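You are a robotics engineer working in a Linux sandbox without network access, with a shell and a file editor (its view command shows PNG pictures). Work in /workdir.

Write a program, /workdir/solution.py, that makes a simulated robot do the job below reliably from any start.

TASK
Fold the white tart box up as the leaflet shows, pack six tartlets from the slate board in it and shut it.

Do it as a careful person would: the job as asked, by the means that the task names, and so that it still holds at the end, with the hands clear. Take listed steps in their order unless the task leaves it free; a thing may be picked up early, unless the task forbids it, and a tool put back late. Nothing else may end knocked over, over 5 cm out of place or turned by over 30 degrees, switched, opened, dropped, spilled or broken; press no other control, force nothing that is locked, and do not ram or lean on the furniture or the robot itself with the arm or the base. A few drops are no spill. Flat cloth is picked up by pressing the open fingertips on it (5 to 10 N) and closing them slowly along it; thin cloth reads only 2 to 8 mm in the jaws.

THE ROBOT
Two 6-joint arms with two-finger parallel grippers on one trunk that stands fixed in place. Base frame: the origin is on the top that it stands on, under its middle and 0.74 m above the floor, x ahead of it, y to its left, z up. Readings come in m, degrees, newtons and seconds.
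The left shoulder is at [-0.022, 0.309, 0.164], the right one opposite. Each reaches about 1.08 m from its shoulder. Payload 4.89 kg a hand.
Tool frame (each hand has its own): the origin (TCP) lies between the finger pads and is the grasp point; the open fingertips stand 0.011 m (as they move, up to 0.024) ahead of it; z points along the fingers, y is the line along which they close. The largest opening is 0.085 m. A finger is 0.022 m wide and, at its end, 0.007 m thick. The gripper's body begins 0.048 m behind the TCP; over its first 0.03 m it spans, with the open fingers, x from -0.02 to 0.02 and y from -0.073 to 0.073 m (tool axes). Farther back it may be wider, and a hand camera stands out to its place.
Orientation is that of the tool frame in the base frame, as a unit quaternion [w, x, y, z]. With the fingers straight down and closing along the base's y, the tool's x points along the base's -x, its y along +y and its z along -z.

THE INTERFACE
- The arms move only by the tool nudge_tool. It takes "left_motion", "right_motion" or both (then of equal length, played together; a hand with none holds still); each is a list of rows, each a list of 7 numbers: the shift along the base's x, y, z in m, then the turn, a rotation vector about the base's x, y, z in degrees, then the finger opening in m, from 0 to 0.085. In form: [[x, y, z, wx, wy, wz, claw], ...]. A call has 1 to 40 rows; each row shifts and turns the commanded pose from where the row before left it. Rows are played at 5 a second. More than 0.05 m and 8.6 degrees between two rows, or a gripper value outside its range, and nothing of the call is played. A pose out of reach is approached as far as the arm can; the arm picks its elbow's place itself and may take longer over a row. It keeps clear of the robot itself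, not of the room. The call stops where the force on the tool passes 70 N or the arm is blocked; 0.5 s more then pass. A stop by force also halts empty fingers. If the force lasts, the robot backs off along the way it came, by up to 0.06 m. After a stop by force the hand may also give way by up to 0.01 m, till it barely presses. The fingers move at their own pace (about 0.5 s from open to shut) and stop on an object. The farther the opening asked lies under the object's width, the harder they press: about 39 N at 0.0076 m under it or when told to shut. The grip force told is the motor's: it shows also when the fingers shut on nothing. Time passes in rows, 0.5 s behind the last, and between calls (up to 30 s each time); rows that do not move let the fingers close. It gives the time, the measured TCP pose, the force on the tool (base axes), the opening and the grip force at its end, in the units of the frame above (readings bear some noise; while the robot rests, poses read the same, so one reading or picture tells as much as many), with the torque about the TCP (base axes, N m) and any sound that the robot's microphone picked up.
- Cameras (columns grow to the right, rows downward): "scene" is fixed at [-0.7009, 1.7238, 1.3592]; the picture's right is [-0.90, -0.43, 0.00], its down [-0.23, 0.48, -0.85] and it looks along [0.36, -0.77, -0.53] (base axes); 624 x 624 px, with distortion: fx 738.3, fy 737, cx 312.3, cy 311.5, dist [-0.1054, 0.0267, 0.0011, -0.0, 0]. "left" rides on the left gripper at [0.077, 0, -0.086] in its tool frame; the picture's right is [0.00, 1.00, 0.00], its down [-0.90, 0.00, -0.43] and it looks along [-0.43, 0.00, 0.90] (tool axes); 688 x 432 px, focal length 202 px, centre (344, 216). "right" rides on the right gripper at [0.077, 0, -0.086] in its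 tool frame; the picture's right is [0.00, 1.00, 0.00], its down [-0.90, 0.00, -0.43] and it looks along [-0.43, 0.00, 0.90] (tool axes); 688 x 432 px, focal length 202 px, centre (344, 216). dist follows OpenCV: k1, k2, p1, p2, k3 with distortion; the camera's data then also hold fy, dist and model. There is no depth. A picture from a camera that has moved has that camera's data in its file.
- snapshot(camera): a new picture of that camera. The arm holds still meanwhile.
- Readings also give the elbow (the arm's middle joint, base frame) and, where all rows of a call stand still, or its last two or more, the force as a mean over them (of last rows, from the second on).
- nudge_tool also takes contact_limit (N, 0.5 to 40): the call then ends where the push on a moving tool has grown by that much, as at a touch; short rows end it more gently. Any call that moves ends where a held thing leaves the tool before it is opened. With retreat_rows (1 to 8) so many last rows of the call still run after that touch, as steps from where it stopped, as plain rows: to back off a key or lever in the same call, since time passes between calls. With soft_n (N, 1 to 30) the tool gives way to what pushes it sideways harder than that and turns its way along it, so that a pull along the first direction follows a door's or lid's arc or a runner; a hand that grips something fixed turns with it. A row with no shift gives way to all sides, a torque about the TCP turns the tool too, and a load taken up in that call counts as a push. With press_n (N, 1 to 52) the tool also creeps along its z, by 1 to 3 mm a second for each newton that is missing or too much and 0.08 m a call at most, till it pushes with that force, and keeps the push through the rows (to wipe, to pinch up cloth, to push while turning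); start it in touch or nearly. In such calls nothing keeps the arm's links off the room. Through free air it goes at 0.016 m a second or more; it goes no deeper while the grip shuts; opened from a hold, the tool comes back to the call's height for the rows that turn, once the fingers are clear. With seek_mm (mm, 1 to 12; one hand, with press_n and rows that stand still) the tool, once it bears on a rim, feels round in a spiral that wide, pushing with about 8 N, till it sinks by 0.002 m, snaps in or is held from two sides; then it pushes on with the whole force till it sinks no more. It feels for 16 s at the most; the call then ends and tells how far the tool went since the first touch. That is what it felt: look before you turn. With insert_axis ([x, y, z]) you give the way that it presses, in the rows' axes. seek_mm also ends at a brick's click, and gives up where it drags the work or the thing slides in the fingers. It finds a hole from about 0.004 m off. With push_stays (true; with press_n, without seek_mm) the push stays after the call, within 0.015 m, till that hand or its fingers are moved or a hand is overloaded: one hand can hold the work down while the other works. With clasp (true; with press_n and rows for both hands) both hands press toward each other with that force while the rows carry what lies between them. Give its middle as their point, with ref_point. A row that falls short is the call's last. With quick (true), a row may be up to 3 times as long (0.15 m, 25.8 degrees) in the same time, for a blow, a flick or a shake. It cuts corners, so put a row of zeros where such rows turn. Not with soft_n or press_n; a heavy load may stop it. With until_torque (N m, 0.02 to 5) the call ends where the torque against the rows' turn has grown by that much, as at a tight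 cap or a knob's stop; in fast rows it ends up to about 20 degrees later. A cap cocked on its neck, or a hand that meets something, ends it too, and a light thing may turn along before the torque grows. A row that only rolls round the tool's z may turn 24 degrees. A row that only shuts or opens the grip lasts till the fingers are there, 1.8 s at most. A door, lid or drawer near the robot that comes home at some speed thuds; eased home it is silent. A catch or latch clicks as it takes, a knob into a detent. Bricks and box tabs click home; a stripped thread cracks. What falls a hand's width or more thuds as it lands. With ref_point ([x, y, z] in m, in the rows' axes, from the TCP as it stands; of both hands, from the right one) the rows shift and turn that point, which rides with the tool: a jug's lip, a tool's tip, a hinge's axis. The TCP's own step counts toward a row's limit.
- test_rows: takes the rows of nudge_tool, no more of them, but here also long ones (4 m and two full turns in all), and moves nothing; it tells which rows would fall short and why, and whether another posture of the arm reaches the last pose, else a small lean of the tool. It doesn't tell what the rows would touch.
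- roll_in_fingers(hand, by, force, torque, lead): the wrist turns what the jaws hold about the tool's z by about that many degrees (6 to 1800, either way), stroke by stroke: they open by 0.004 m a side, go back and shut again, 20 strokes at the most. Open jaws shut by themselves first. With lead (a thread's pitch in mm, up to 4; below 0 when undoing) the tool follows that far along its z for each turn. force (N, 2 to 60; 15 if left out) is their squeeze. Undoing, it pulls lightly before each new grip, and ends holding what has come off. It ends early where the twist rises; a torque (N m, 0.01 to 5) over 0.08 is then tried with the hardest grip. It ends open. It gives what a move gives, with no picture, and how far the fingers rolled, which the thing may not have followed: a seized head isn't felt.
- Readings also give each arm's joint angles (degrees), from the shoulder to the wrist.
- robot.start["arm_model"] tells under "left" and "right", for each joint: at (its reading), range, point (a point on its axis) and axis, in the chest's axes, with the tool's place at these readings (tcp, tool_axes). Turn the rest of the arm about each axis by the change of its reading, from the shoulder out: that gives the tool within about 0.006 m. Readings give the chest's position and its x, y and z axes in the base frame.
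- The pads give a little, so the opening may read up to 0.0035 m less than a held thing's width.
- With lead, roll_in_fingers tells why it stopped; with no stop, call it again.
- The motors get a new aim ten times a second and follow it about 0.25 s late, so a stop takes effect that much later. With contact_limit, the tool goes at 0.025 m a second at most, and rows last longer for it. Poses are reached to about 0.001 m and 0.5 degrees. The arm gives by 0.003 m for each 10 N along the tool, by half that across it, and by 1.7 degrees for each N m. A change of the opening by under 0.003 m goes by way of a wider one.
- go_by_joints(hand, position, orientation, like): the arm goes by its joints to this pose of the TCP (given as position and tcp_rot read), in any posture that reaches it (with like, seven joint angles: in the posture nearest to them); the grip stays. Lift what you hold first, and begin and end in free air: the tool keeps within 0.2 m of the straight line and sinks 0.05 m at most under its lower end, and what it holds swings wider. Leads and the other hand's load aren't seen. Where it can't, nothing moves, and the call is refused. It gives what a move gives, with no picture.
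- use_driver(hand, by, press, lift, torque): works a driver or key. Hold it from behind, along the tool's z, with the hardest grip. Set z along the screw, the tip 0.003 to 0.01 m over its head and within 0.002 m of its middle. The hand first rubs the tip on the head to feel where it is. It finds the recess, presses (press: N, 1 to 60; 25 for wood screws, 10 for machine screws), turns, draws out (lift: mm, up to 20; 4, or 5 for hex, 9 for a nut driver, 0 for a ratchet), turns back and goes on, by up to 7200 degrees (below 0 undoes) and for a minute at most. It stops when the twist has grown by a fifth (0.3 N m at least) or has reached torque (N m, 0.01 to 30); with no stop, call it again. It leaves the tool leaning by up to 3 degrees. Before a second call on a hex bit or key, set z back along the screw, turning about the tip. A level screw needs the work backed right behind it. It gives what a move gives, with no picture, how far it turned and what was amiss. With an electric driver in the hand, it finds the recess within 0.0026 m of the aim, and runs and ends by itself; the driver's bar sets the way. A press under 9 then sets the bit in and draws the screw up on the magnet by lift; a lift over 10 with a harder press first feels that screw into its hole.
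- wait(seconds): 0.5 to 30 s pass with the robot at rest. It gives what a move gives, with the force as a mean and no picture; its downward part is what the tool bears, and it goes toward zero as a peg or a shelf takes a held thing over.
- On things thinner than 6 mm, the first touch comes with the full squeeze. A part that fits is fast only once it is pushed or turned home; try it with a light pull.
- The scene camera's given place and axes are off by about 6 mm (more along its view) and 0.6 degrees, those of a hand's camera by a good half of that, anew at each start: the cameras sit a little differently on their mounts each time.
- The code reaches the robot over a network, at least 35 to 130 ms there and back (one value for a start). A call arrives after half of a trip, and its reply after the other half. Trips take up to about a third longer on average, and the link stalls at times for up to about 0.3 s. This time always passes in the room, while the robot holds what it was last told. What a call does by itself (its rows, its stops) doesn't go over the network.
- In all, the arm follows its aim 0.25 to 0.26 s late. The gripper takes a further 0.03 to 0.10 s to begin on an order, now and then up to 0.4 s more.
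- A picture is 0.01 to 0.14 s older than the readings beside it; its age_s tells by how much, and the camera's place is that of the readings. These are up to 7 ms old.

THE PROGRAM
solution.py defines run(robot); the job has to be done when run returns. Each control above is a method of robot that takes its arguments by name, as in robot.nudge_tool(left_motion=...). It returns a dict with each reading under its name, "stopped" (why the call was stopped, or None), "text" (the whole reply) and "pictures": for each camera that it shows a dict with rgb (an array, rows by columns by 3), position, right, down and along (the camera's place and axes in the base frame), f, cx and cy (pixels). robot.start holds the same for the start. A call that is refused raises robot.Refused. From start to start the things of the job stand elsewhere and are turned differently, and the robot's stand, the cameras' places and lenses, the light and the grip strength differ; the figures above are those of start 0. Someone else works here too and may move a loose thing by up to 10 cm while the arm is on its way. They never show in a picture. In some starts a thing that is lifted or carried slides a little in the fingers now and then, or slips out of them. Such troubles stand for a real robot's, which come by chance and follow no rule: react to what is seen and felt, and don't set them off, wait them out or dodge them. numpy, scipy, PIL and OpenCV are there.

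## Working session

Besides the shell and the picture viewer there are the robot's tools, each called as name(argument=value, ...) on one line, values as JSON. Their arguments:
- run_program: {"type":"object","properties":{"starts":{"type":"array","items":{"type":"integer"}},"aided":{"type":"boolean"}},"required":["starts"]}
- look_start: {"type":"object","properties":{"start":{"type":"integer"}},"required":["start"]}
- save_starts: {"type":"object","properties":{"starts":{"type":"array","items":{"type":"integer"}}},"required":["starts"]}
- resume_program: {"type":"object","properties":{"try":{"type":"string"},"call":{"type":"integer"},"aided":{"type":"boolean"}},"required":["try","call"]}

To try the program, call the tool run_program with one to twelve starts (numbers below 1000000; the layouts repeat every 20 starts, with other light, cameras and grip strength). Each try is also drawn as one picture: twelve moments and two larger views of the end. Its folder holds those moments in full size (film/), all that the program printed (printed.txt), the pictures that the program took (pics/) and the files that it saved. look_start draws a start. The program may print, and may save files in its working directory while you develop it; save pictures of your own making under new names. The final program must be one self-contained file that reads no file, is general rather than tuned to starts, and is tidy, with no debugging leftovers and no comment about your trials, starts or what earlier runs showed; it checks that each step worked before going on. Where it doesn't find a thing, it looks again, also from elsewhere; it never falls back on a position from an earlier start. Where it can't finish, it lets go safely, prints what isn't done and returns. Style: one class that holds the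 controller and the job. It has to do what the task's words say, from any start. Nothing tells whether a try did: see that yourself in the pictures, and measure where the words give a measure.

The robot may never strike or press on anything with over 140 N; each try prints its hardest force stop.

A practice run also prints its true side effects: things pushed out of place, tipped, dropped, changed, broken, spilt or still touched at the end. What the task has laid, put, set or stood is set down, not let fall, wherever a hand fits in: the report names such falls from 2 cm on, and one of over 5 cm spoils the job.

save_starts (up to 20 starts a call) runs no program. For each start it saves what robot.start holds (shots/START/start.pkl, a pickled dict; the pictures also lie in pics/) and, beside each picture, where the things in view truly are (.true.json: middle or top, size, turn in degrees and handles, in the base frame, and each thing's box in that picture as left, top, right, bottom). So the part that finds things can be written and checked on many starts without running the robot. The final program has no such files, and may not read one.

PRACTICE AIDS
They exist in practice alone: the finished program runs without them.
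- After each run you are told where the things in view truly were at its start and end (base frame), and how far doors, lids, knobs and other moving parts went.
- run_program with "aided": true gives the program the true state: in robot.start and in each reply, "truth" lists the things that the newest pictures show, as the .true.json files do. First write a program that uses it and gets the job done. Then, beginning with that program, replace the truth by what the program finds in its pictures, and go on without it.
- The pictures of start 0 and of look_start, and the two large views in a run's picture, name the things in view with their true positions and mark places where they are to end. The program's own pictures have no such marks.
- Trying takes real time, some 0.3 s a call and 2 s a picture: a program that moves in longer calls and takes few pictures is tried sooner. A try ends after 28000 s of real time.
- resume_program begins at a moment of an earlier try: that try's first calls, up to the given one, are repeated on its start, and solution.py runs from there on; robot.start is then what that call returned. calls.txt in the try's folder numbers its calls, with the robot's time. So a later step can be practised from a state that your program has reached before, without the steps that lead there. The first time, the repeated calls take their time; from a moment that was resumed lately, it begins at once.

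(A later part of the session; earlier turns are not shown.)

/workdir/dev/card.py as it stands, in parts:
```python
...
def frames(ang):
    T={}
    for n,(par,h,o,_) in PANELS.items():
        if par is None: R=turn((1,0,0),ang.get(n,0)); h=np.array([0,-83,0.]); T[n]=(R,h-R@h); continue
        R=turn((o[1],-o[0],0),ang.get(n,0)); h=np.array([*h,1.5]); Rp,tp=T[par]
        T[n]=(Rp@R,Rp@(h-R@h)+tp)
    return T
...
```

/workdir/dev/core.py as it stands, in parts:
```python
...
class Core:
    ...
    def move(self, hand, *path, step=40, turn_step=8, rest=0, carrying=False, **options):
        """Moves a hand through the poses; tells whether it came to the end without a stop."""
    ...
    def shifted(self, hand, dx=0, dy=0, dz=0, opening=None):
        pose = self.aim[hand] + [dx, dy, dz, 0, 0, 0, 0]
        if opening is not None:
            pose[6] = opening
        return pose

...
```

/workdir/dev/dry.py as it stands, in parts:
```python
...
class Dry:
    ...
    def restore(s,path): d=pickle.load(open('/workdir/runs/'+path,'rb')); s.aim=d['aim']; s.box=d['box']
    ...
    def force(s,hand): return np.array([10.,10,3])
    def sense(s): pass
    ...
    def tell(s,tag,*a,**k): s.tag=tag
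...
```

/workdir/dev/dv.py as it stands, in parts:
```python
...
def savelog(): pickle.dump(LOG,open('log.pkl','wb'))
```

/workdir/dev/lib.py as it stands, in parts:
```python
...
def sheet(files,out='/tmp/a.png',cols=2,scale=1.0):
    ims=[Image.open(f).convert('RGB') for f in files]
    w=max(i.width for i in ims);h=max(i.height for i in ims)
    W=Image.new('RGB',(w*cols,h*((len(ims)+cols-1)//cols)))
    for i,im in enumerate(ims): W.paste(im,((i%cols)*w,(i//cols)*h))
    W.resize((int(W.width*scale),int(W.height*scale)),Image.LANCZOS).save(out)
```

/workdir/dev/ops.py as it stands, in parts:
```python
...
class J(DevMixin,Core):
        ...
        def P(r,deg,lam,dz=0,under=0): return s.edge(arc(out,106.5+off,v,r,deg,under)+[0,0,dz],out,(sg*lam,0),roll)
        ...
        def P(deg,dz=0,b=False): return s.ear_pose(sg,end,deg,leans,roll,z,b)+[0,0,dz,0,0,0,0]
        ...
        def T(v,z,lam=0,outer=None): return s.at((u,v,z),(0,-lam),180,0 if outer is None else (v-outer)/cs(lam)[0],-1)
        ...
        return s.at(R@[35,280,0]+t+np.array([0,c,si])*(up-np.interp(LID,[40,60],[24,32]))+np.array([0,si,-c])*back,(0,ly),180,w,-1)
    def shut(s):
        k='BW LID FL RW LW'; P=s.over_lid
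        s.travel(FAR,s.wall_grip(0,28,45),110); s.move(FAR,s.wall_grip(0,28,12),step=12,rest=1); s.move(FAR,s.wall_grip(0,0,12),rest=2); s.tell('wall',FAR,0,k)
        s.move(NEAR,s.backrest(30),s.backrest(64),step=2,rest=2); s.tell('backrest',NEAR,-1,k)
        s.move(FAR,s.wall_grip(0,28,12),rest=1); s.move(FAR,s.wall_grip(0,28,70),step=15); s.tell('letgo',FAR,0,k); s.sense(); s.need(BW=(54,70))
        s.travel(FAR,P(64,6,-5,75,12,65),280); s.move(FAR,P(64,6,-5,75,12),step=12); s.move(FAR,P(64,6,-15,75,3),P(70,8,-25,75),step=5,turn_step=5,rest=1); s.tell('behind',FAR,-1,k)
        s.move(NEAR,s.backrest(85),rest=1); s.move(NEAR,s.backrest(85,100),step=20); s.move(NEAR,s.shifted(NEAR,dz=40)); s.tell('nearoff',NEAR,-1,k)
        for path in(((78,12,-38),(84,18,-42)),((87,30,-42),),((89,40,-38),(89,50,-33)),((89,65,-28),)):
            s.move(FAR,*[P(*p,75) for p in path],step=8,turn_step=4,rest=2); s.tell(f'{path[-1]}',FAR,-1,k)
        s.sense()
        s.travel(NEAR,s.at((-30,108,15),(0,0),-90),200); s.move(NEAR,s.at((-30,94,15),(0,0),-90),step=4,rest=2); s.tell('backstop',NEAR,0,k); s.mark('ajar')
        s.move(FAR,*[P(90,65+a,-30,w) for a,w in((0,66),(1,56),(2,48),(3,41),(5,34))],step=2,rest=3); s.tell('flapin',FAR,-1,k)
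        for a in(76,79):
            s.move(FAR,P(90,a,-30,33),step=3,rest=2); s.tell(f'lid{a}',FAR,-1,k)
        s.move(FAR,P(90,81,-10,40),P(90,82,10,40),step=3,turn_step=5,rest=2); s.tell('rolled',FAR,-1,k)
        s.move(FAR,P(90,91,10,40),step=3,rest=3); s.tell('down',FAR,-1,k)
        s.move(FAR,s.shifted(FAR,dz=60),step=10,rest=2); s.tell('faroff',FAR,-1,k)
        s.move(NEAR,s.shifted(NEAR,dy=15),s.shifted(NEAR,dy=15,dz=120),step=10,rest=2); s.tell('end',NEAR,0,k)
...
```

```bash
cd /workdir; head -62 runs/051_start13/printed.txt | tail -53
```

```text
== lid at call 19
20:wing [93.5, 81.1, 161.0] F[-2.3, -0.9, 0.5] w3.4 BW=73 LID=10 FL=-1 RW=113 [160.2, 46.4, -0.2] tilt2
23:free [115.4, 87.5, 240.5] F[-0.8, -0.9, 0.4] w24.0 BW=73 LID=9 FL=-1 RW=57 [160.3, 45.1, 0.0] tilt2
25:astride [128.3, 102.3, 157.7] F[0.1, 0.0, 0.0] w35.8 BW=73 LID=9 FL=-1 RW=57 [160.2, 44.6, -0.2] tilt2
26:pinch75 [113.0, 94.2, 158.7] F[1.0, 0.2, -0.1] w39.0 BW=73 LID=9 FL=-1 RW=70 [159.2, 43.6, -0.8] tilt2
27:pinch95 [103.5, 91.6, 159.0] F[3.0, 0.1, -0.0] w35.8 BW=73 LID=9 FL=-1 RW=87 [158.8, 43.1, -0.6] tilt2
28:pinch120 [91.2, 92.4, 158.3] F[4.6, 0.0, 0.1] w34.4 BW=72 LID=9 FL=-1 RW=110 [158.7, 43.6, -0.2] tilt2
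29:pinch150 [82.0, 94.8, 158.5] F[3.1, 1.3, 0.4] w18.9 BW=72 LID=9 FL=-1 RW=149 [159.4, 42.4, -0.9] tilt2
30:pinch170 [80.1, 97.6, 158.6] F[2.1, -0.1, -0.2] w9.1 BW=72 LID=9 FL=-1 RW=168 [159.2, 42.6, -0.8] tilt2
31:flat [79.7, 99.5, 158.5] F[2.6, -0.4, -0.1] w8.5 BW=72 LID=9 FL=-1 RW=169 [159.6, 43.9, -0.4] tilt2
32:released [113.2, 95.3, 157.8] F[0.5, -0.7, -0.1] w45.0 BW=72 LID=9 FL=-1 RW=96 LW=0 [159.3, 43.1, -0.6] tilt2
33:off [140.9, 102.6, 247.2] F[0.0, -0.3, -0.4] w45.0 BW=72 LID=9 FL=-1 RW=96 LW=0 [159.3, 43.1, -0.6] tilt2
39:flapgrip [55.5, 108.3, 212.7] F[0.4, 0.2, 0.1] w2.5 BW=72 LID=9 FL=1 RW=96 LW=0 [159.7, 43.6, -0.2] tilt2
40:wing [-93.1, 81.6, 162.6] F[4.9, -1.5, 1.4] w3.3 BW=73 LID=10 FL=1 LW=113 [158.6, 45.9, -0.5] tilt2
43:free [-116.5, 90.6, 241.9] F[0.6, -0.1, -0.5] w24.0 BW=69 LID=8 FL=4 LW=58 [159.7, 32.6, -0.2] tilt3
45:astride [-128.0, 105.0, 159.5] F[-1.0, 0.1, -0.1] w36.3 BW=69 LID=8 FL=4 LW=58 [159.6, 32.1, -0.4] tilt3
46:pinch75 [-112.9, 96.3, 160.8] F[-1.4, -0.2, 0.4] w38.7 BW=68 LID=8 FL=5 LW=66 [160.7, 28.9, -0.0] tilt3
47:pinch95 [-104.0, 93.0, 160.9] F[-1.9, -0.4, 0.3] w35.0 BW=67 LID=8 FL=6 LW=84 [162.3, 25.9, 0.0] tilt3
48:pinch120 [-91.3, 94.2, 160.3] F[-4.0, -0.3, 0.2] w34.5 BW=67 LID=8 FL=6 LW=110 [163.7, 25.4, -0.2] tilt3
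49:pinch150 [-72.5, 93.3, 150.9] F[-3.0, -1.9, 0.6] w25.6 BW=67 LID=9 FL=7 LW=146 [169.3, 24.1, -0.6] tilt3
50:pinch170 [-61.9, 97.3, 142.6] F[-2.5, -1.0, 1.6] w10.4 BW=70 LID=10 FL=4 LW=172 [171.9, 31.4, -0.2] tilt3
51:flat [-62.1, 98.9, 142.6] F[-1.4, -2.7, 3.1] w8.2 BW=69 LID=14 FL=2 LW=172 [172.0, 38.1, 0.0] tilt3
52:leant [-62.0, 131.2, 134.4] F[-4.4, -1.1, 2.1] w8.2 BW=60 LID=10 FL=1 RW=96 LW=172 [174.1, 41.9, 1.0] tilt3
53:regrip [55.0, 159.2, 200.4] F[-0.3, 0.7, -0.1] w3.4 BW=60 LID=10 FL=1 RW=96 LW=172 [173.9, 41.9, 1.1] tilt3
54:flap [55.8, 140.0, 188.1] F[4.1, 2.7, 0.4] w3.4 BW=60 LID=10 FL=105 RW=96 LW=172 [165.6, 41.1, -0.4] tilt1
55:back [56.2, 146.7, 197.3] F[2.6, -1.1, -3.0] w3.4 BW=62 LID=7 FL=54 RW=96 LW=172 [167.3, 43.1, 0.0] tilt1
57:free [55.6, 118.6, 240.4] F[-0.4, -0.4, -0.2] w24.0 BW=62 LID=7 FL=54 RW=96 LW=172 [166.7, 43.1, 0.6] 
== flap at call 57
   grip 30 0 [215.2, -138.2, 40.2, 0.1, 0.0, 29.9, 45.9] 5.1 [-0.1 -0.2 -0.2]
   over [108.5, 71.1, 38.4, 7.0, -3.9, 150.3, 45.9] 5.5 [-0.2  0.1 -0.7]
   set [ 0.1  0.3 -0.2] [106.  73.] []
   grip 30 0 [138.7, -151.5, 39.4, -0.2, -0.1, 29.8, 46.9] 6.9 [ 0.2 -0.  -0.3]
   over [107.3, 17.7, 36.9, 2.8, 2.8, 45.1, 46.9] 7.2 [0.4 0.4 0.1]
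   set [-0.2 -0.2 -0.2] [107.  17.] []
   grip 50 3 [233.6, -214.6, 41.3, 1.8, 2.4, 50.2, 46.2] 5.8 [-0.1 -0.1 -0.3]
   over [167.0, 73.5, 39.5, 0.1, 0.2, 45.8, 46.2] 5.6 [ 0.2  0.6 -0.5]
   set [-0.2 -0.3 -0.4] [166.  73.] [[166.0, 72.0, 12.0]]
   grip 80 6 [62.3, -164.6, 39.3, 1.3, 5.6, 79.8, 46.5] 5.2 [-0.1  0.2 -0.1]
   spot [ 0.2  0.5 -0.3]
   grip 30 0 [216.6, -136.6, 39.0, 0.2, -0.2, 29.9, 46.6] 5.7 [-0.4 -0.  -0.2]
   over [222.7, 73.3, 38.6, -7.0, -4.1, 30.3, 46.6] 5.3 [-0.5 -0.6 -0.7]
   set [-0.   0.2 -0.3] [226.  74.] [[225.0, 75.0, 12.0]]
   grip 60 15 [159.4, -224.8, 41.0, 7.6, 12.6, 59.6, 46.8] 5.6 [ 0.   0.1 -0.6]
   spot [-0.6 -0.1 -0.2]
   grip 30 0 [217.2, -136.6, 39.5, 0.3, -0.3, 29.9, 46.0] 4.8 [ 0.  -0.1 -0.1]
   over [165.5, 18.5, 38.0, -0.0, -0.3, 45.2, 46.0] 4.7 [ 0.5 -0.3 -0.5]
   set [-0.  -0.3 -0.1] [167.  17.] [[166.0, 18.0, 12.0]]
   grip 70 24 [82.2, -238.3, 42.0, 8.4, 22.7, 70.3, 45.9] 5.0 [-0.1 -0.  -0.5]
   spot [-0.3 -0.6 -0.9]
   grip 30 0 [217.8, -138.4, 41.3, 0.1, 0.3, 30.4, 46.0] 5.0 [-0.  -0.1 -0.3]
   over [229.8, 16.8, 38.7, -0.2, 0.1, 46.1, 46.0] 4.8 [-1.3  0.9 -0.5]
   set [ 0.   0.3 -0.3] [227.  18.] []
== packed at call 126
```

View /workdir/runs/051_start13/film.png

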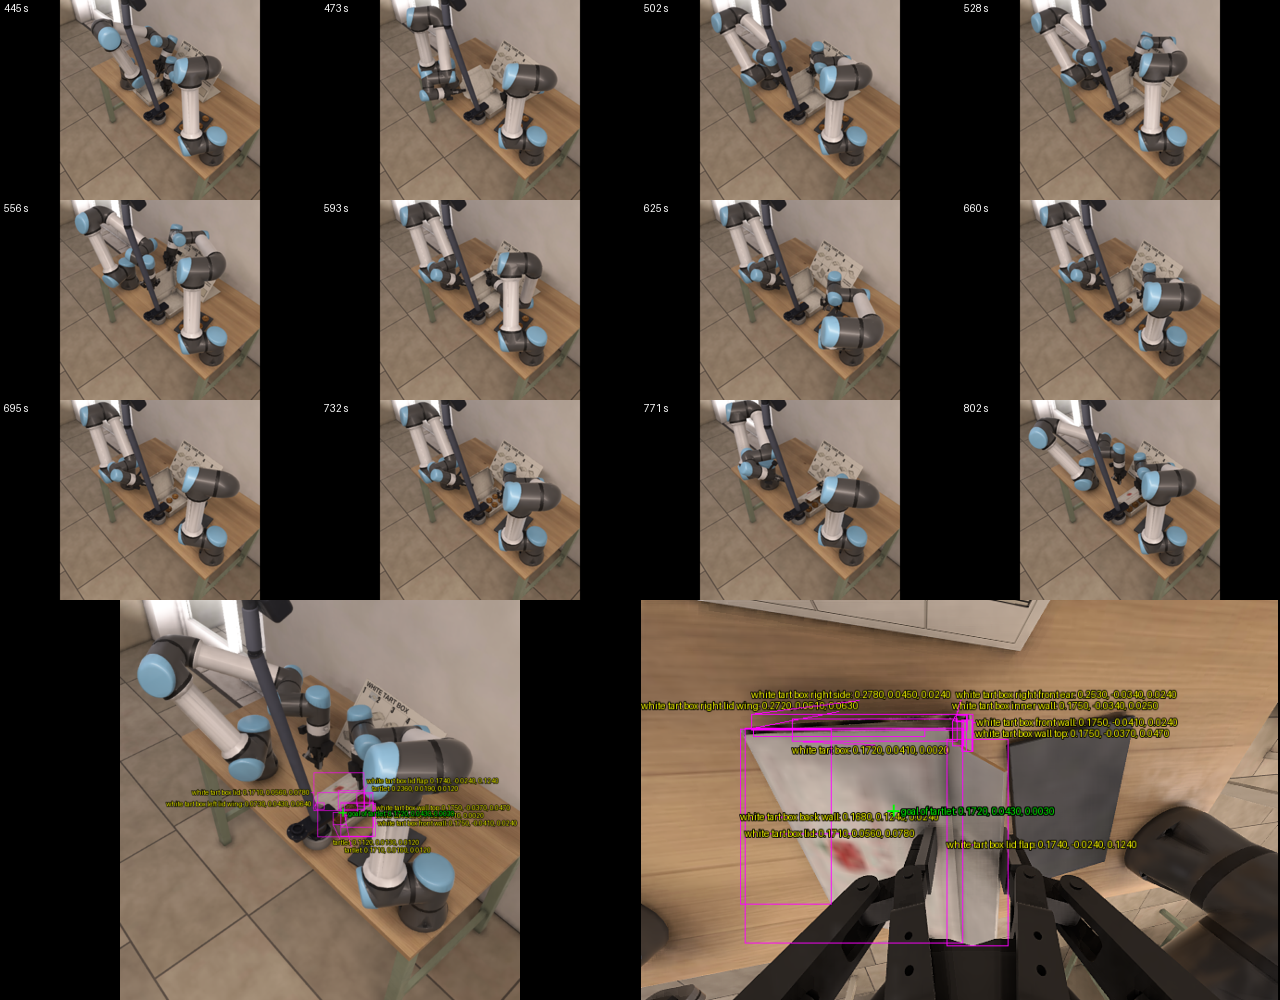

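```bash
cd /workdir; sed -n '1,3p;346,352p;374,378p' runs/051_start13/calls.txt | cut -c1-150; python - <<'E'
s=open('dev/ops.py').read()
a=s.index("        s.move(FAR,*[P(90,65+a,-30,w)"); b=s.index("        s.move(FAR,s.shifted(FAR,dz=60),step=10,rest=2); s.tell('faroff'")
s=s[:a]+'''        T=s.tuck_pose
        s.move(FAR,P(90,65,-10,72),P(90,65,5,66),step=6,turn_step=6,rest=1); s.tell('upright',FAR,-1,k)
        for path in(((65,35,28,5),(65,54,26,2)),((65,80,23,-3),),((67,100,21,-8),),((69,120,20,-14),),((71,135,20,-20),),((78,132,19,-22),),((82,125,17,-22),)):
            s.move(FAR,*[T(*p) for p in path],step=3,turn_step=3,rest=2); s.tell(f'{path[-1]}',FAR,1,k); print('     near',np.round(s.force(NEAR),1))
        s.move(FAR,P(90,82,-20,50),P(90,83,10,50),step=3,turn_step=5,rest=2); s.tell('rolled',FAR,-1,k)
        for a in(88,91):
            s.move(FAR,P(90,a,10,50),step=3,rest=3); s.tell('down',FAR,-1,k)
'''+s[b:]
s=s.replace("    def shut(s):",'''    def tuck_pose(s,LID,FL,r,ly):
        s.ang=dict(BW=90,LID=LID,FL=FL,RW=95,LW=100); R,t=card.frames(s.ang)['FL']; c,si=cs(FL)
        return s.at(R@[35,280+r,0]+t,(0,ly),180,(r*si-1.5*c+1.5)/cs(90-LID-ly)[1],1)
    def shut(s):''')
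open('dev/ops.py','w').write(s)
E
cat > solution.py <<'E'
import sys; sys.path.insert(0,'/workdir/dev')
from ops import *
def run(robot):
    s=J(robot); s.restore('051_start13/state_packed.pkl'); s.OPEN=dict(BW=64,LID=6); s.sense(); s.shut(); savelog()
E
python dev/dry.py 4
```

```text
1 1.4 s nudge_tool
2 2.5 s nudge_tool
3 4.3 s nudge_tool
346 727.6 s nudge_tool
347 729.2 s nudge_tool
348 730.1 s nudge_tool
349 732.5 s nudge_tool
350 737.5 s nudge_tool
351 738.7 s nudge_tool
352 739.6 s nudge_tool
374 779.5 s nudge_tool
375 781.7 s nudge_tool
376 783.4 s nudge_tool
377 786.4 s nudge_tool
378 788.4 s nudge_tool
:shut far leaf -3 [217, -35, 49, 10, 0, 181, 28]
card :shut LID palm -0.8 near BW64 LID6 RW95 LW95 FL55
:shut near own 4 [81, 182, 147, -51, 15, -171, 4]
card :shut FL palm 1.6 far BW70 LID8 FL55 RW95 LW100
card :shut LID links -0.8 near BW64 LID6 RW95 LW95 FL55
card :shut FL knuckle -0.3 other BW64 LID6 RW95 LW95 FL55
34 calls
```

resume_program(try="051_start13", call=349, aided=true)

```text
start 13: the program ran to its end; ended at 813 s after 41 calls; force stops 0; side effects: none; picture: runs/052_start13/film.png
truly, at the start (base frame, m): white tart box middle [0.066, 0.167, 0.002], turned -11.0 degrees; tartlet middle [0.216, -0.138, 0.021], turned 109.0 degrees; white tart box inside top [0.066, 0.169, 0.003], turned -11.0 degrees; tartlet middle [0.231, -0.216, 0.021], turned 156.0 degrees; tartlet middle [0.155, -0.231, 0.021], turned 62.0 degrees; tartlet middle [0.078, -0.246, 0.021], turned -32.0 degrees; tartlet middle [0.063, -0.167, 0.021], turned -79.0 degrees; tartlet middle [0.14, -0.152, 0.021], turned 15.0 degrees; tart box leaflet middle [0.451, 0.106, 0.133], turned -95.0 degrees; white tart box right front ear middle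 [0.171, 0.037, 0.002], turned to -0.0 degrees (shut 90.0, open 0.0); white tart box right side middle [0.192, 0.142, 0.002], turned to 0.0 degrees (shut 90.0, open 0.0); slate board middle [0.147, -0.192, 0.006], turned -79.0 degrees; white tart box right back ear middle [0.213, 0.243, 0.002], turned to 0.0 degrees (shut 90.0, open 0.0); white tart box wall top middle [0.04, 0.04, 0.002], turned to -0.0 degrees (shut 90.0, open 0.0); white tart box inner wall middle [0.035, 0.015, 0.002], turned to 0.0 degrees (shut 90.0, open 0.0); white tart box front wall middle [0.045, 0.065, 0.002], turned to -0.0 degrees (shut 90.0, open 0.0)
truly, at the end (base frame, m): white tart box middle [0.169, 0.04, 0.002], turned 1.0 degrees; white tart box inside top [0.169, 0.042, 0.003], turned 1.0 degrees; white tart box wall top middle [0.17, -0.039, 0.047], turned to 87.4 degrees (shut 90.0, open 0.0); white tart box lid flap middle [0.17, -0.031, 0.026], turned to 86.9 degrees (shut 90.0, open 0.0); white tart box inner wall middle [0.17, -0.035, 0.025], turned to 91.7 degrees (shut 90.0, open 0.0); white tart box front wall middle [0.17, -0.042, 0.024], turned to 89.3 degrees (shut 90.0, open 0.0); white tart box lid middle [0.169, 0.047, 0.046], turned to 92.9 degrees (shut 90.0, open 0.0); white tart box right front ear middle [0.248, -0.038, 0.024], turned to 89.6 degrees (shut 90.0, open 0.0); white tart box right lid wing middle [0.269, 0.045, 0.028], turned to 96.8 degrees (shut 90.0, open 0.0); white tart box back wall middle [0.168, 0.122, 0.024], turned to 87.8 degrees (shut 90.0, open 0.0); white tart box right side middle [0.276, 0.041, 0.024], turned to 89.2 degrees (shut 90.0, open 0.0); white tart box left back ear middle [0.086, 0.117, 0.024], turned to 89.4 degrees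 (shut 90.0, open 0.0); white tart box left lid wing middle [0.071, 0.043, 0.029], turned to 103.3 degrees (shut 90.0, open 0.0); white tart box right back ear middle [0.249, 0.119, 0.024], turned to 89.4 degrees (shut 90.0, open 0.0); white tart box left side middle [0.062, 0.039, 0.024], turned to 89.2 degrees (shut 90.0, open 0.0); slate board middle [0.147, -0.192, 0.006], turned -79.0 degrees
truly, parts that move: white tart box right front ear turns from 90 (shut) to 0 (open) degrees: -0 at the start, -0 to 90 on the way, 89.6 at the end; white tart box right side turns from 90 (shut) to 0 (open) degrees: 0 at the start, 0 to 89.3 on the way, 89.2 at the end; white tart box right back ear turns from 90 (shut) to 0 (open) degrees: 0 at the start, 0 to 90.1 on the way, 89.4 at the end; white tart box wall top turns from 90 (shut) to 0 (open) degrees: -0 at the start, -0 to 90.4 on the way, 87.4 at the end; white tart box inner wall turns from 90 (shut) to 0 (open) degrees: 0 at the start, 0 to 92 on the way, 91.7 at the end; white tart box front wall turns from 90 (shut) to 0 (open) degrees: -0 at the start, -0 to 90.5 on the way, 89.3 at the end; white tart box lid turns from 90 (shut) to 0 (open) degrees: 0.2 at the start, -10 to 92.9 on the way, 92.9 at the end; white tart box right lid wing turns from 90 (shut) to 0 (open) degrees: 0.1 at the start, -0.4 to 172 on the way, 96.8 at the end
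171.4] F[-0.3, 0.4, 1.6] w75.1 BW=70 LID=8 FL=56 RW=97 LW=104 [166.4, 43.9, 0.4] 
18:nearoff [-145.2, 156.8, 233.1] F[-0.7, -0.3, 0.3] w84.7 BW=70 LID=8 FL=56 RW=97 LW=104 [166.3, 43.6, 0.2] 
19:(84, 18, -42) [32.3, 71.5, 177.9] F[0.0, 0.5, 1.0] w75.4 BW=90 LID=10 FL=54 RW=97 LW=104 [166.4, 43.4, 0.3] 
20:(87, 30, -42) [33.6, 31.2, 166.0] F[0.2, 0.4, 1.8] w75.4 BW=91 LID=24 FL=54 RW=97 LW=103 [166.9, 40.3, -0.6] 
21:(89, 50, -33) [33.2, -11.4, 129.1] F[0.6, 0.1, 0.7] w75.4 BW=90 LID=47 FL=54 RW=97 LW=103 [166.9, 39.8, -0.6] 
22:(89, 65, -28) [33.1, -25.4, 100.0] F[-0.3, 0.3, 1.1] w75.4 BW=90 LID=62 FL=54 RW=97 LW=103 [166.9, 40.1, -0.7] 
27:backstop [-29.8, 94.3, 15.1] F[0.2, -0.2, 0.1] w0.0 BW=90 LID=62 FL=54 RW=97 LW=103 [167.0, 40.0, -0.7] 
== ajar at call 27
28:upright [33.2, -27.0, 98.4] F[-0.1, 2.1, 0.1] w66.4 BW=90 LID=64 FL=54 RW=97 LW=103 [167.0, 40.0, -0.7] 
29:(65, 54, 26, 2) [33.2, -81.4, 100.2] F[0.4, -0.1, 0.9] w55.8 BW=90 LID=65 FL=58 RW=97 LW=103 [167.0, 37.7, -1.5] 
     near [-0.3 -0.1  0.2]
30:(65, 80, 23, -3) [33.4, -73.1, 93.2] F[1.1, -2.0, 1.4] w52.5 BW=88 LID=67 FL=75 RW=97 LW=103 [167.3, 38.7, -1.0] 
     near [-0.1  1.5 -0. ]
   !! 31 far stopped in row 4 (right hand): the held thing left the tool; the commanded pose is now the measured one
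32:(67, 100, 21, -8) [35.4, -66.5, 86.8] F[0.6, -3.0, 0.5] w44.6 BW=87 LID=69 FL=89 RW=97 LW=103 [168.3, 39.7, -0.3] 
     near [-0.8  1.8  0.5]
33:(69, 120, 20, -14) [35.3, -60.8, 82.2] F[0.4, -4.2, 1.8] w34.8 BW=88 LID=71 FL=108 RW=97 LW=103 [168.3, 40.0, -0.3] 
     near [-0.5  3.8 -0.2]
34:(71, 135, 20, -20) [35.5, -56.2, 79.6] F[-0.3, -2.9, 2.4] w27.6 BW=89 LID=71 FL=125 RW=97 LW=103 [168.3, 40.3, 0.3] 
     near [0.  2.5 0.2]
35:(78, 132, 19, -22) [35.8, -61.7, 60.9] F[-0.5, -2.6, 1.7] w32.3 BW=88 LID=79 FL=117 RW=97 [168.6, 40.4, 0.3] 
     near [-0.   2.9  0.1]
36:(82, 125, 17, -22) [34.7, -64.8, 51.8] F[-0.1, -0.4, 1.6] w35.3 BW=90 LID=82 FL=112 RW=97 [168.4, 40.9, 0.2] 
     near [-0.1  0.4  0. ]
37:rolled [35.4, -38.3, 63.6] F[-0.2, 0.1, 0.5] w51.0 BW=88 LID=85 FL=92 RW=97 [168.9, 39.9, 0.7] 
38:down [34.9, -39.1, 52.4] F[0.5, 0.4, 0.8] w51.0 BW=88 LID=90 FL=89 RW=97 [168.9, 39.9, 0.7] 
39:down [34.7, -39.2, 47.6] F[-0.0, -0.7, 1.8] w50.5 BW=88 LID=93 FL=87 RW=97 [168.9, 39.9, 0.7] 
40:faroff [34.8, -39.2, 106.3] F[0.3, 0.1, -0.2] w50.9 BW=88 LID=93 FL=87 LW=103 [168.9, 40.1, 0.7] 
41:end [-29.8, 110.4, 135.9] F[-0.1, 0.1, 0.1] w0.0 BW=88 LID=93 FL=87 RW=97 LW=103 [168.9, 39.9, 0.7]
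```

View /workdir/runs/052_start13/film.png

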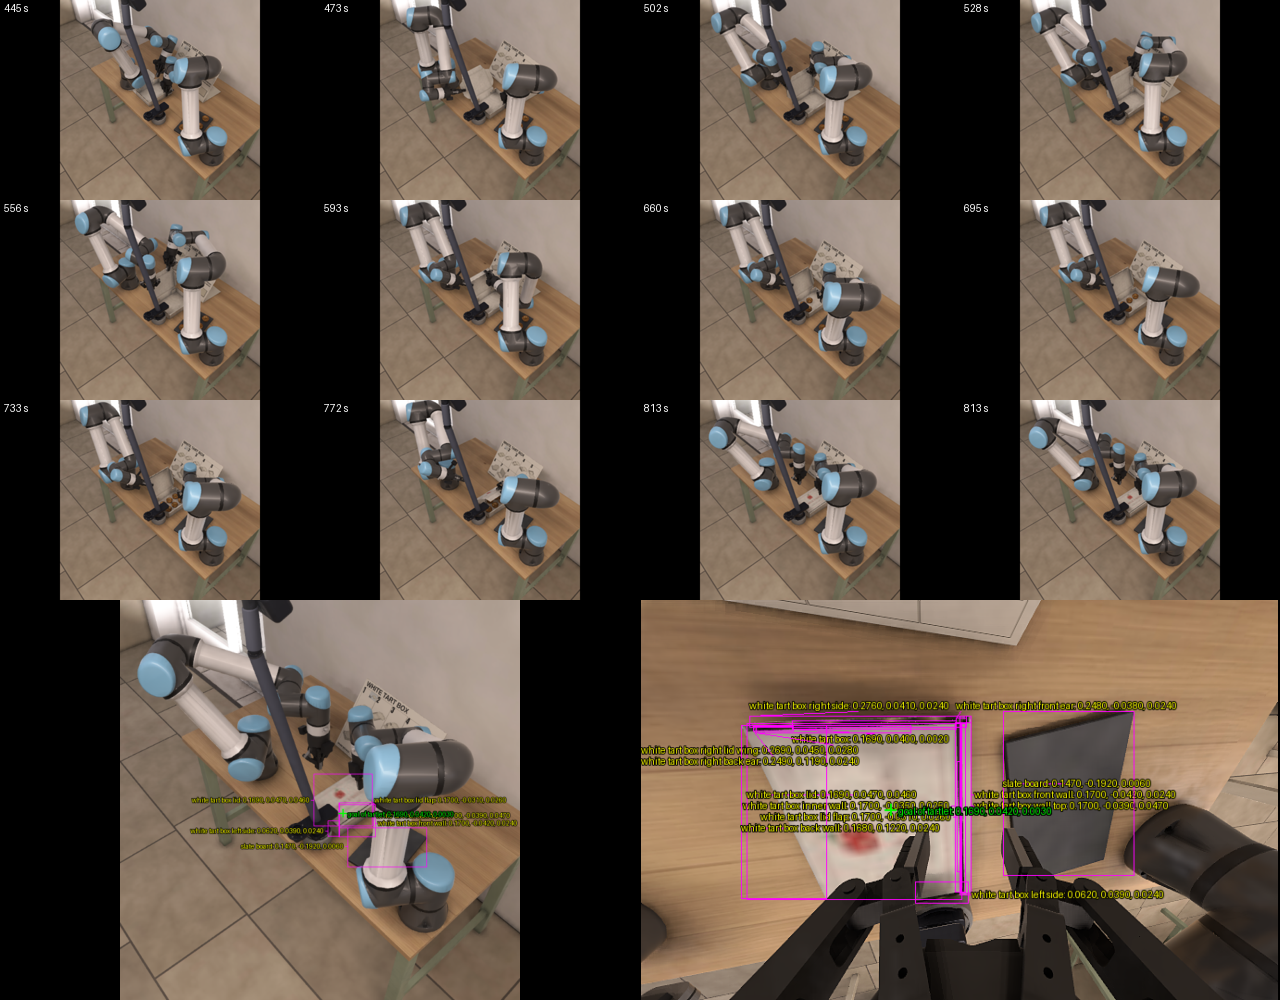

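```bash
cd /workdir; cat runs/014_start5/solution.py; ls runs/014_start5 runs/014_start5/pics shots/3 shots/3/pics; python - <<'E'
import pickle,numpy as np,sys
sys.path.insert(0,'dev')
from lib import *
for i in range(20):
    d=pickle.load(open(f'shots/{i}/start.pkl','rb'))
    print(i,np.round(np.array(d['left_position'])*1000),np.round(np.array(d['right_position'])*1000),np.round(d['left_tcp_rot'],2),np.round(d['right_tcp_rot'],2),np.round(d['pictures']['scene']['position'],2),round(d['pictures']['left']['f']),d['pictures']['left']['rgb'].shape[:2],'dist' in d['pictures']['left'])
sheet([f'shots/{i}/pics/000_scene.png' for i in range(20)],cols=5,scale=0.5)
E
```

```text
import sys,os
sys.path.insert(0,'/workdir/dev')
from lib import *
def run(robot):
    d=Dev(robot)
    for h,s in(('left',1),('right',-1)):
        p=d.cmd[h][0]; d.move(h,[([p[0],p[1],0.38],None,None)])
    for h,s in(('left',1),('right',-1)) if abs(d.cmd['left'][0][1])<0.2 else (('right',-1),('left',1)):
        d.move(h,[([0.27,s*0.16,0.36],lean(s*EU*-1),0.085)]); 
    for h in('left','right'):
        r=d.snap(h,h); 
    d.snap('scene','scene')
    print(d.last.get('head pan, tilt'),[ (t['centre'],t['yaw']) for t in r['truth'] if 'leaflet' in t['name']])
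runs/014_start5:
calls.txt
film
film.png
left.pkl
left.png
pics
printed.txt
right.pkl
right.png
scene.pkl
scene.png
solution.py

runs/014_start5/pics:
000_left.json
000_left.png
000_right.json
000_right.png
000_scene.json
000_scene.png
006_left.json
006_left.png
007_right.json
007_right.png
008_scene.json
008_scene.png

shots/3:
pics
start.pkl

shots/3/pics:
000_left.json
000_left.png
000_left.true.json
000_right.json
000_right.png
000_right.true.json
000_scene.json
000_scene.png
000_scene.true.json
0 [ 550. -108.  260.] [ 473. -584.  324.] [0. 0. 1. 0.] [ 0. -0.  1. -0.] [-0.7   1.72  1.36] 202 (432, 688) False
1 [472. -47. 281.] [ 520. -616.  273.] [0. 0. 1. 0.] [0. 0. 1. 0.] [-0.45 -0.66  0.88] 202 (432, 688) False
2 [384. -56. 254.] [ 480. -604.  241.] [0. 0. 1. 0.] [0. 0. 1. 0.] [-0.95 -0.65  0.93] 202 (432, 688) False
3 [466. -90. 292.] [ 303. -776.  320.] [0. 0. 1. 0.] [-0.  0.  1.  0.] [-0.62 -0.76  1.29] 202 (432, 688) False
4 [560.  34. 328.] [ 474. -533.  260.] [0. 0. 1. 0.] [0. 0. 1. 0.] [-0.89  1.96  0.64] 202 (432, 688) False
5 [477. 453. 317.] [386.  47. 301.] [0. 0. 1. 0.] [0. 0. 1. 0.] [0.94 1.04 1.36] 202 (432, 688) False
6 [475. -16. 243.] [ 310. -782.  292.] [0. 0. 1. 0.] [0. 0. 1. 0.] [-1.57  0.65  1.52] 202 (432, 688) False
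7 [470. 494. 247.] [561.  -1. 241.] [0. 0. 1. 0.] [0. 0. 1. 0.] [0.79 0.61 0.74] 202 (432, 688) False
8 [559. -53. 304.] [ 519. -555.  330.] [0. 0. 1. 0.] [0. 0. 1. 0.] [-0.55 -1.01  0.84] 202 (432, 688) False
9 [418. 432. 242.] [469.  74. 233.] [0. 0. 1. 0.] [0. 0. 1. 0.] [0.69 0.54 0.82] 202 (432, 688) False
10 [472. -48. 256.] [ 314. -786.  264.] [0. 0. 1. 0.] [0. 0. 1. 0.] [-0.39 -0.96  0.74] 202 (432, 688) False
11 [466. -92. 246.] [ 466. -519.  341.] [0. 0. 1. 0.] [ 0. -0.  1. -0.] [-0.11 -0.01  0.83] 202 (432, 688) False
12 [474. -27. 244.] [ 531. -552.  312.] [0. 0. 1. 0.] [0. 0. 1. 0.] [-0.12 -0.17  1.2 ] 202 (432, 688) False
13 [387. -38. 239.] [ 314. -787.  271.] [0. 0. 1. 0.] [0. 0. 1. 0.] [-0.64 -0.77  1.28] 202 (432, 688) False
14 [474. -26. 285.] [ 452. -491.  255.] [0. 0. 1. 0.] [0. 0. 1. 0.] [-0.55  1.1   0.68] 202 (432, 688) False
15 [313. 785. 245.] [473.  38. 290.] [0. 0. 1. 0.] [0. 0. 1. 0.] [0.88 0.74 0.84] 202 (432, 688) False
16 [386. -38. 318.] [ 415. -639.  236.] [0. 0. 1. 0.] [0. 0. 1. 0.] [-0.13 -0.15  1.2 ] 202 (432, 688) False
17 [559.  48. 330.] [ 524. -579.  299.] [0. 0. 1. 0.] [0. 0. 1. 0.] [-0.32  0.2   1.51] 202 (432, 688) False
18 [561.   4. 336.] [ 438. -414.  244.] [0. 0. 1. 0.] [0. 0. 1. 0.] [-0.04 -0.09  1.09] 202 (432, 688) False
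19 [561.   1. 336.] [ 536. -578.  243.] [0. 0. 1. 0.] [0. 0. 1. 0.] [-0.49 -0.81  1.19] 202 (432, 688) False
```

View /tmp/a.png

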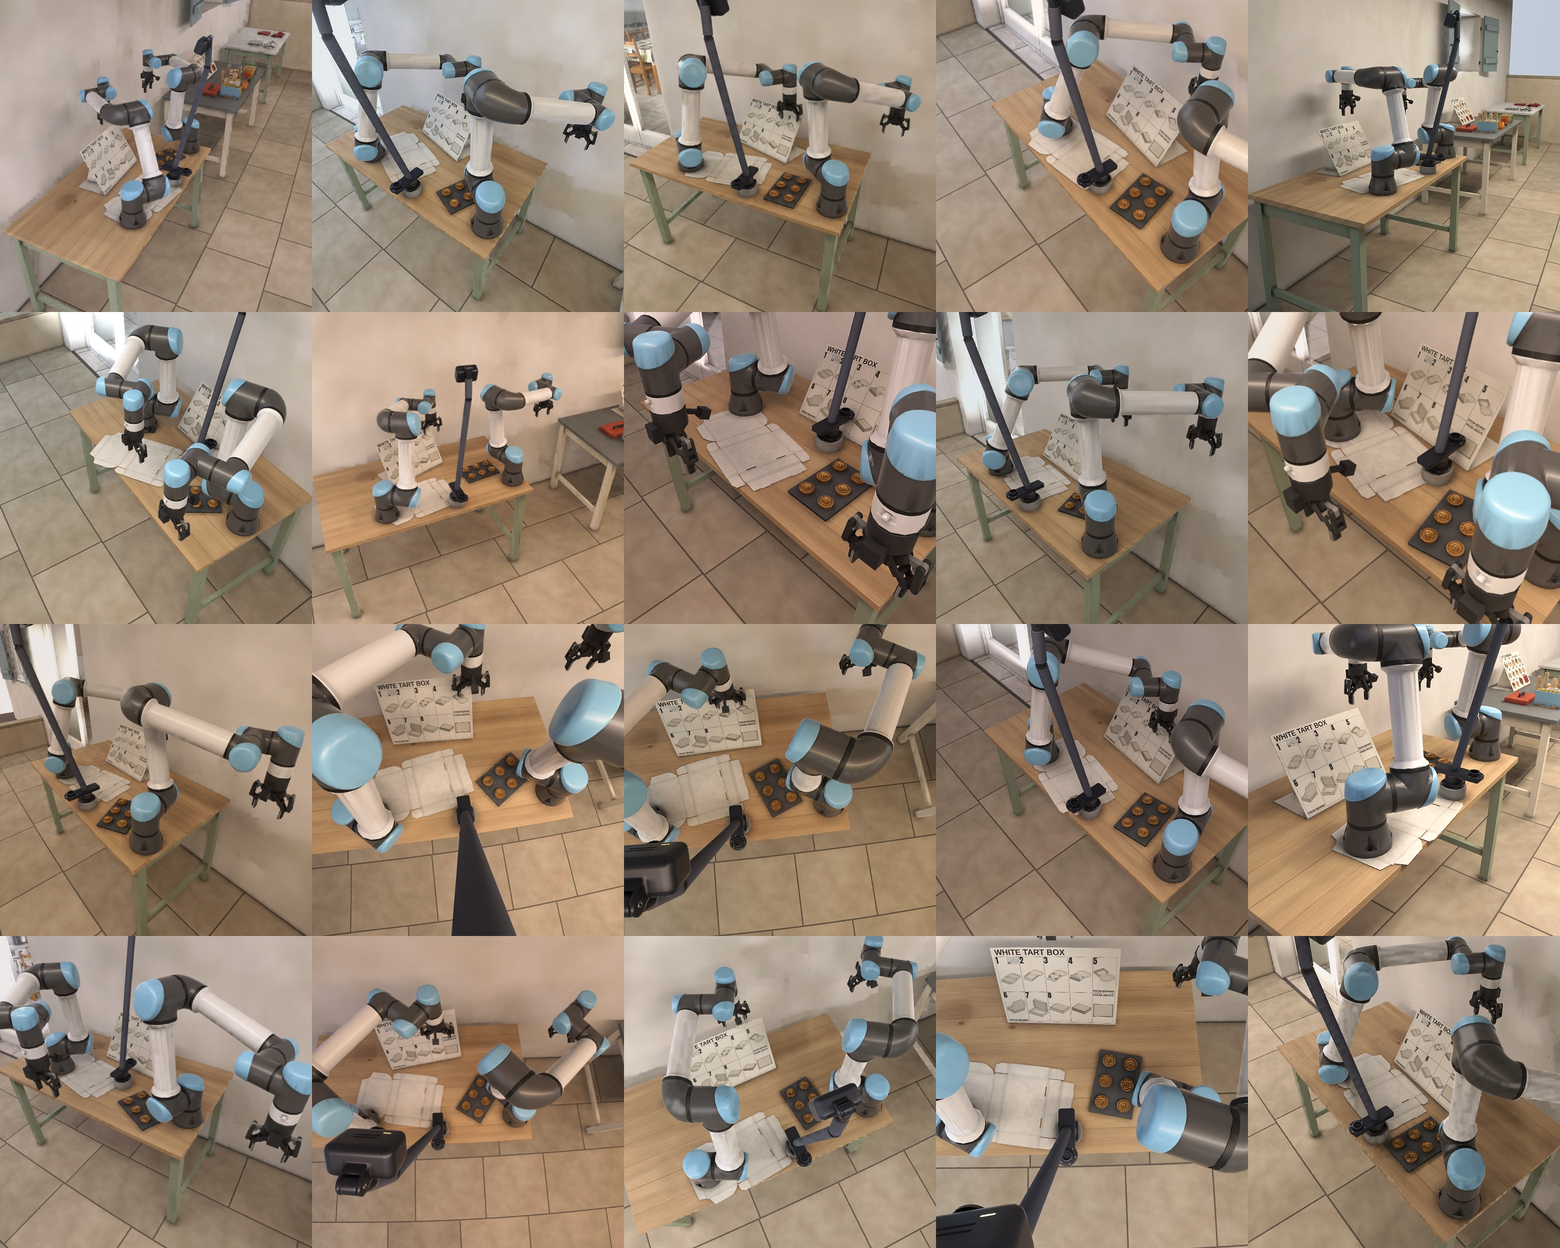

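```bash
cd /workdir; python - <<'E'
import pickle,numpy as np,sys,json
sys.path.insert(0,'dev')
from lib import *
sheet([f'runs/014_start{i}/{h}.png' for i in (5,9) for h in('left','right')],cols=2,scale=1)
for i in range(20):
    T={}
    for c in('scene','left','right'):
        d=json.load(open(f'shots/{i}/pics/000_{c}.true.json'))
        for t in (d if isinstance(d,list) else d['things']): T.setdefault(t['name'],t)
    f=lambda n:(np.round(np.array(T[n]['centre'][:2])*1000).astype(int).tolist(),T[n]['yaw']) if n in T else None
    print(i,f('white tart box'),f('slate board'),f('tart box leaflet'))
E
```

```text
0 ([87, 157], -10.0) None ([411, 98], -89.0)
1 ([157, 199], -21.0) None ([468, 132], -105.0)
2 ([143, 156], 10.0) ([93, -181], -91.0) ([455, 104], -106.0)
3 ([54, 173], 10.0) None ([380, 124], -96.0)
4 ([150, 184], -12.0) None ([506, 126], -88.0)
5 ([198, -152], -148.0) ([157, 194], -124.0) None
6 ([124, 158], 8.0) ([227, -255], 5.0) ([448, 161], -71.0)
7 ([221, -149], 168.0) None None
8 ([148, 172], -8.0) None ([424, 191], -96.0)
9 ([58, -185], 167.0) ([129, 176], 101.0) None
10 ([159, 144], 9.0) None ([465, 204], -90.0)
11 ([188, 133], 9.0) ([154, -213], 33.0) ([506, 109], -94.0)
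12 ([183, 138], 10.0) ([155, -180], -68.0) ([465, 75], -89.0)
13 ([66, 167], -11.0) ([147, -192], -79.0) ([451, 106], -95.0)
14 ([64, 187], 5.0) ([243, -181], 77.0) ([397, 228], -92.0)
15 ([33, -199], 168.0) None None
16 ([177, 167], -9.0) ([163, -223], -124.0) ([489, 89], -82.0)
17 ([75, 191], 6.0) None ([514, 126], -88.0)
18 ([103, 169], -9.0) ([172, -175], 78.0) ([512, 21], -93.0)
19 ([153, 152], -4.0) None ([415, 105], -92.0)
```

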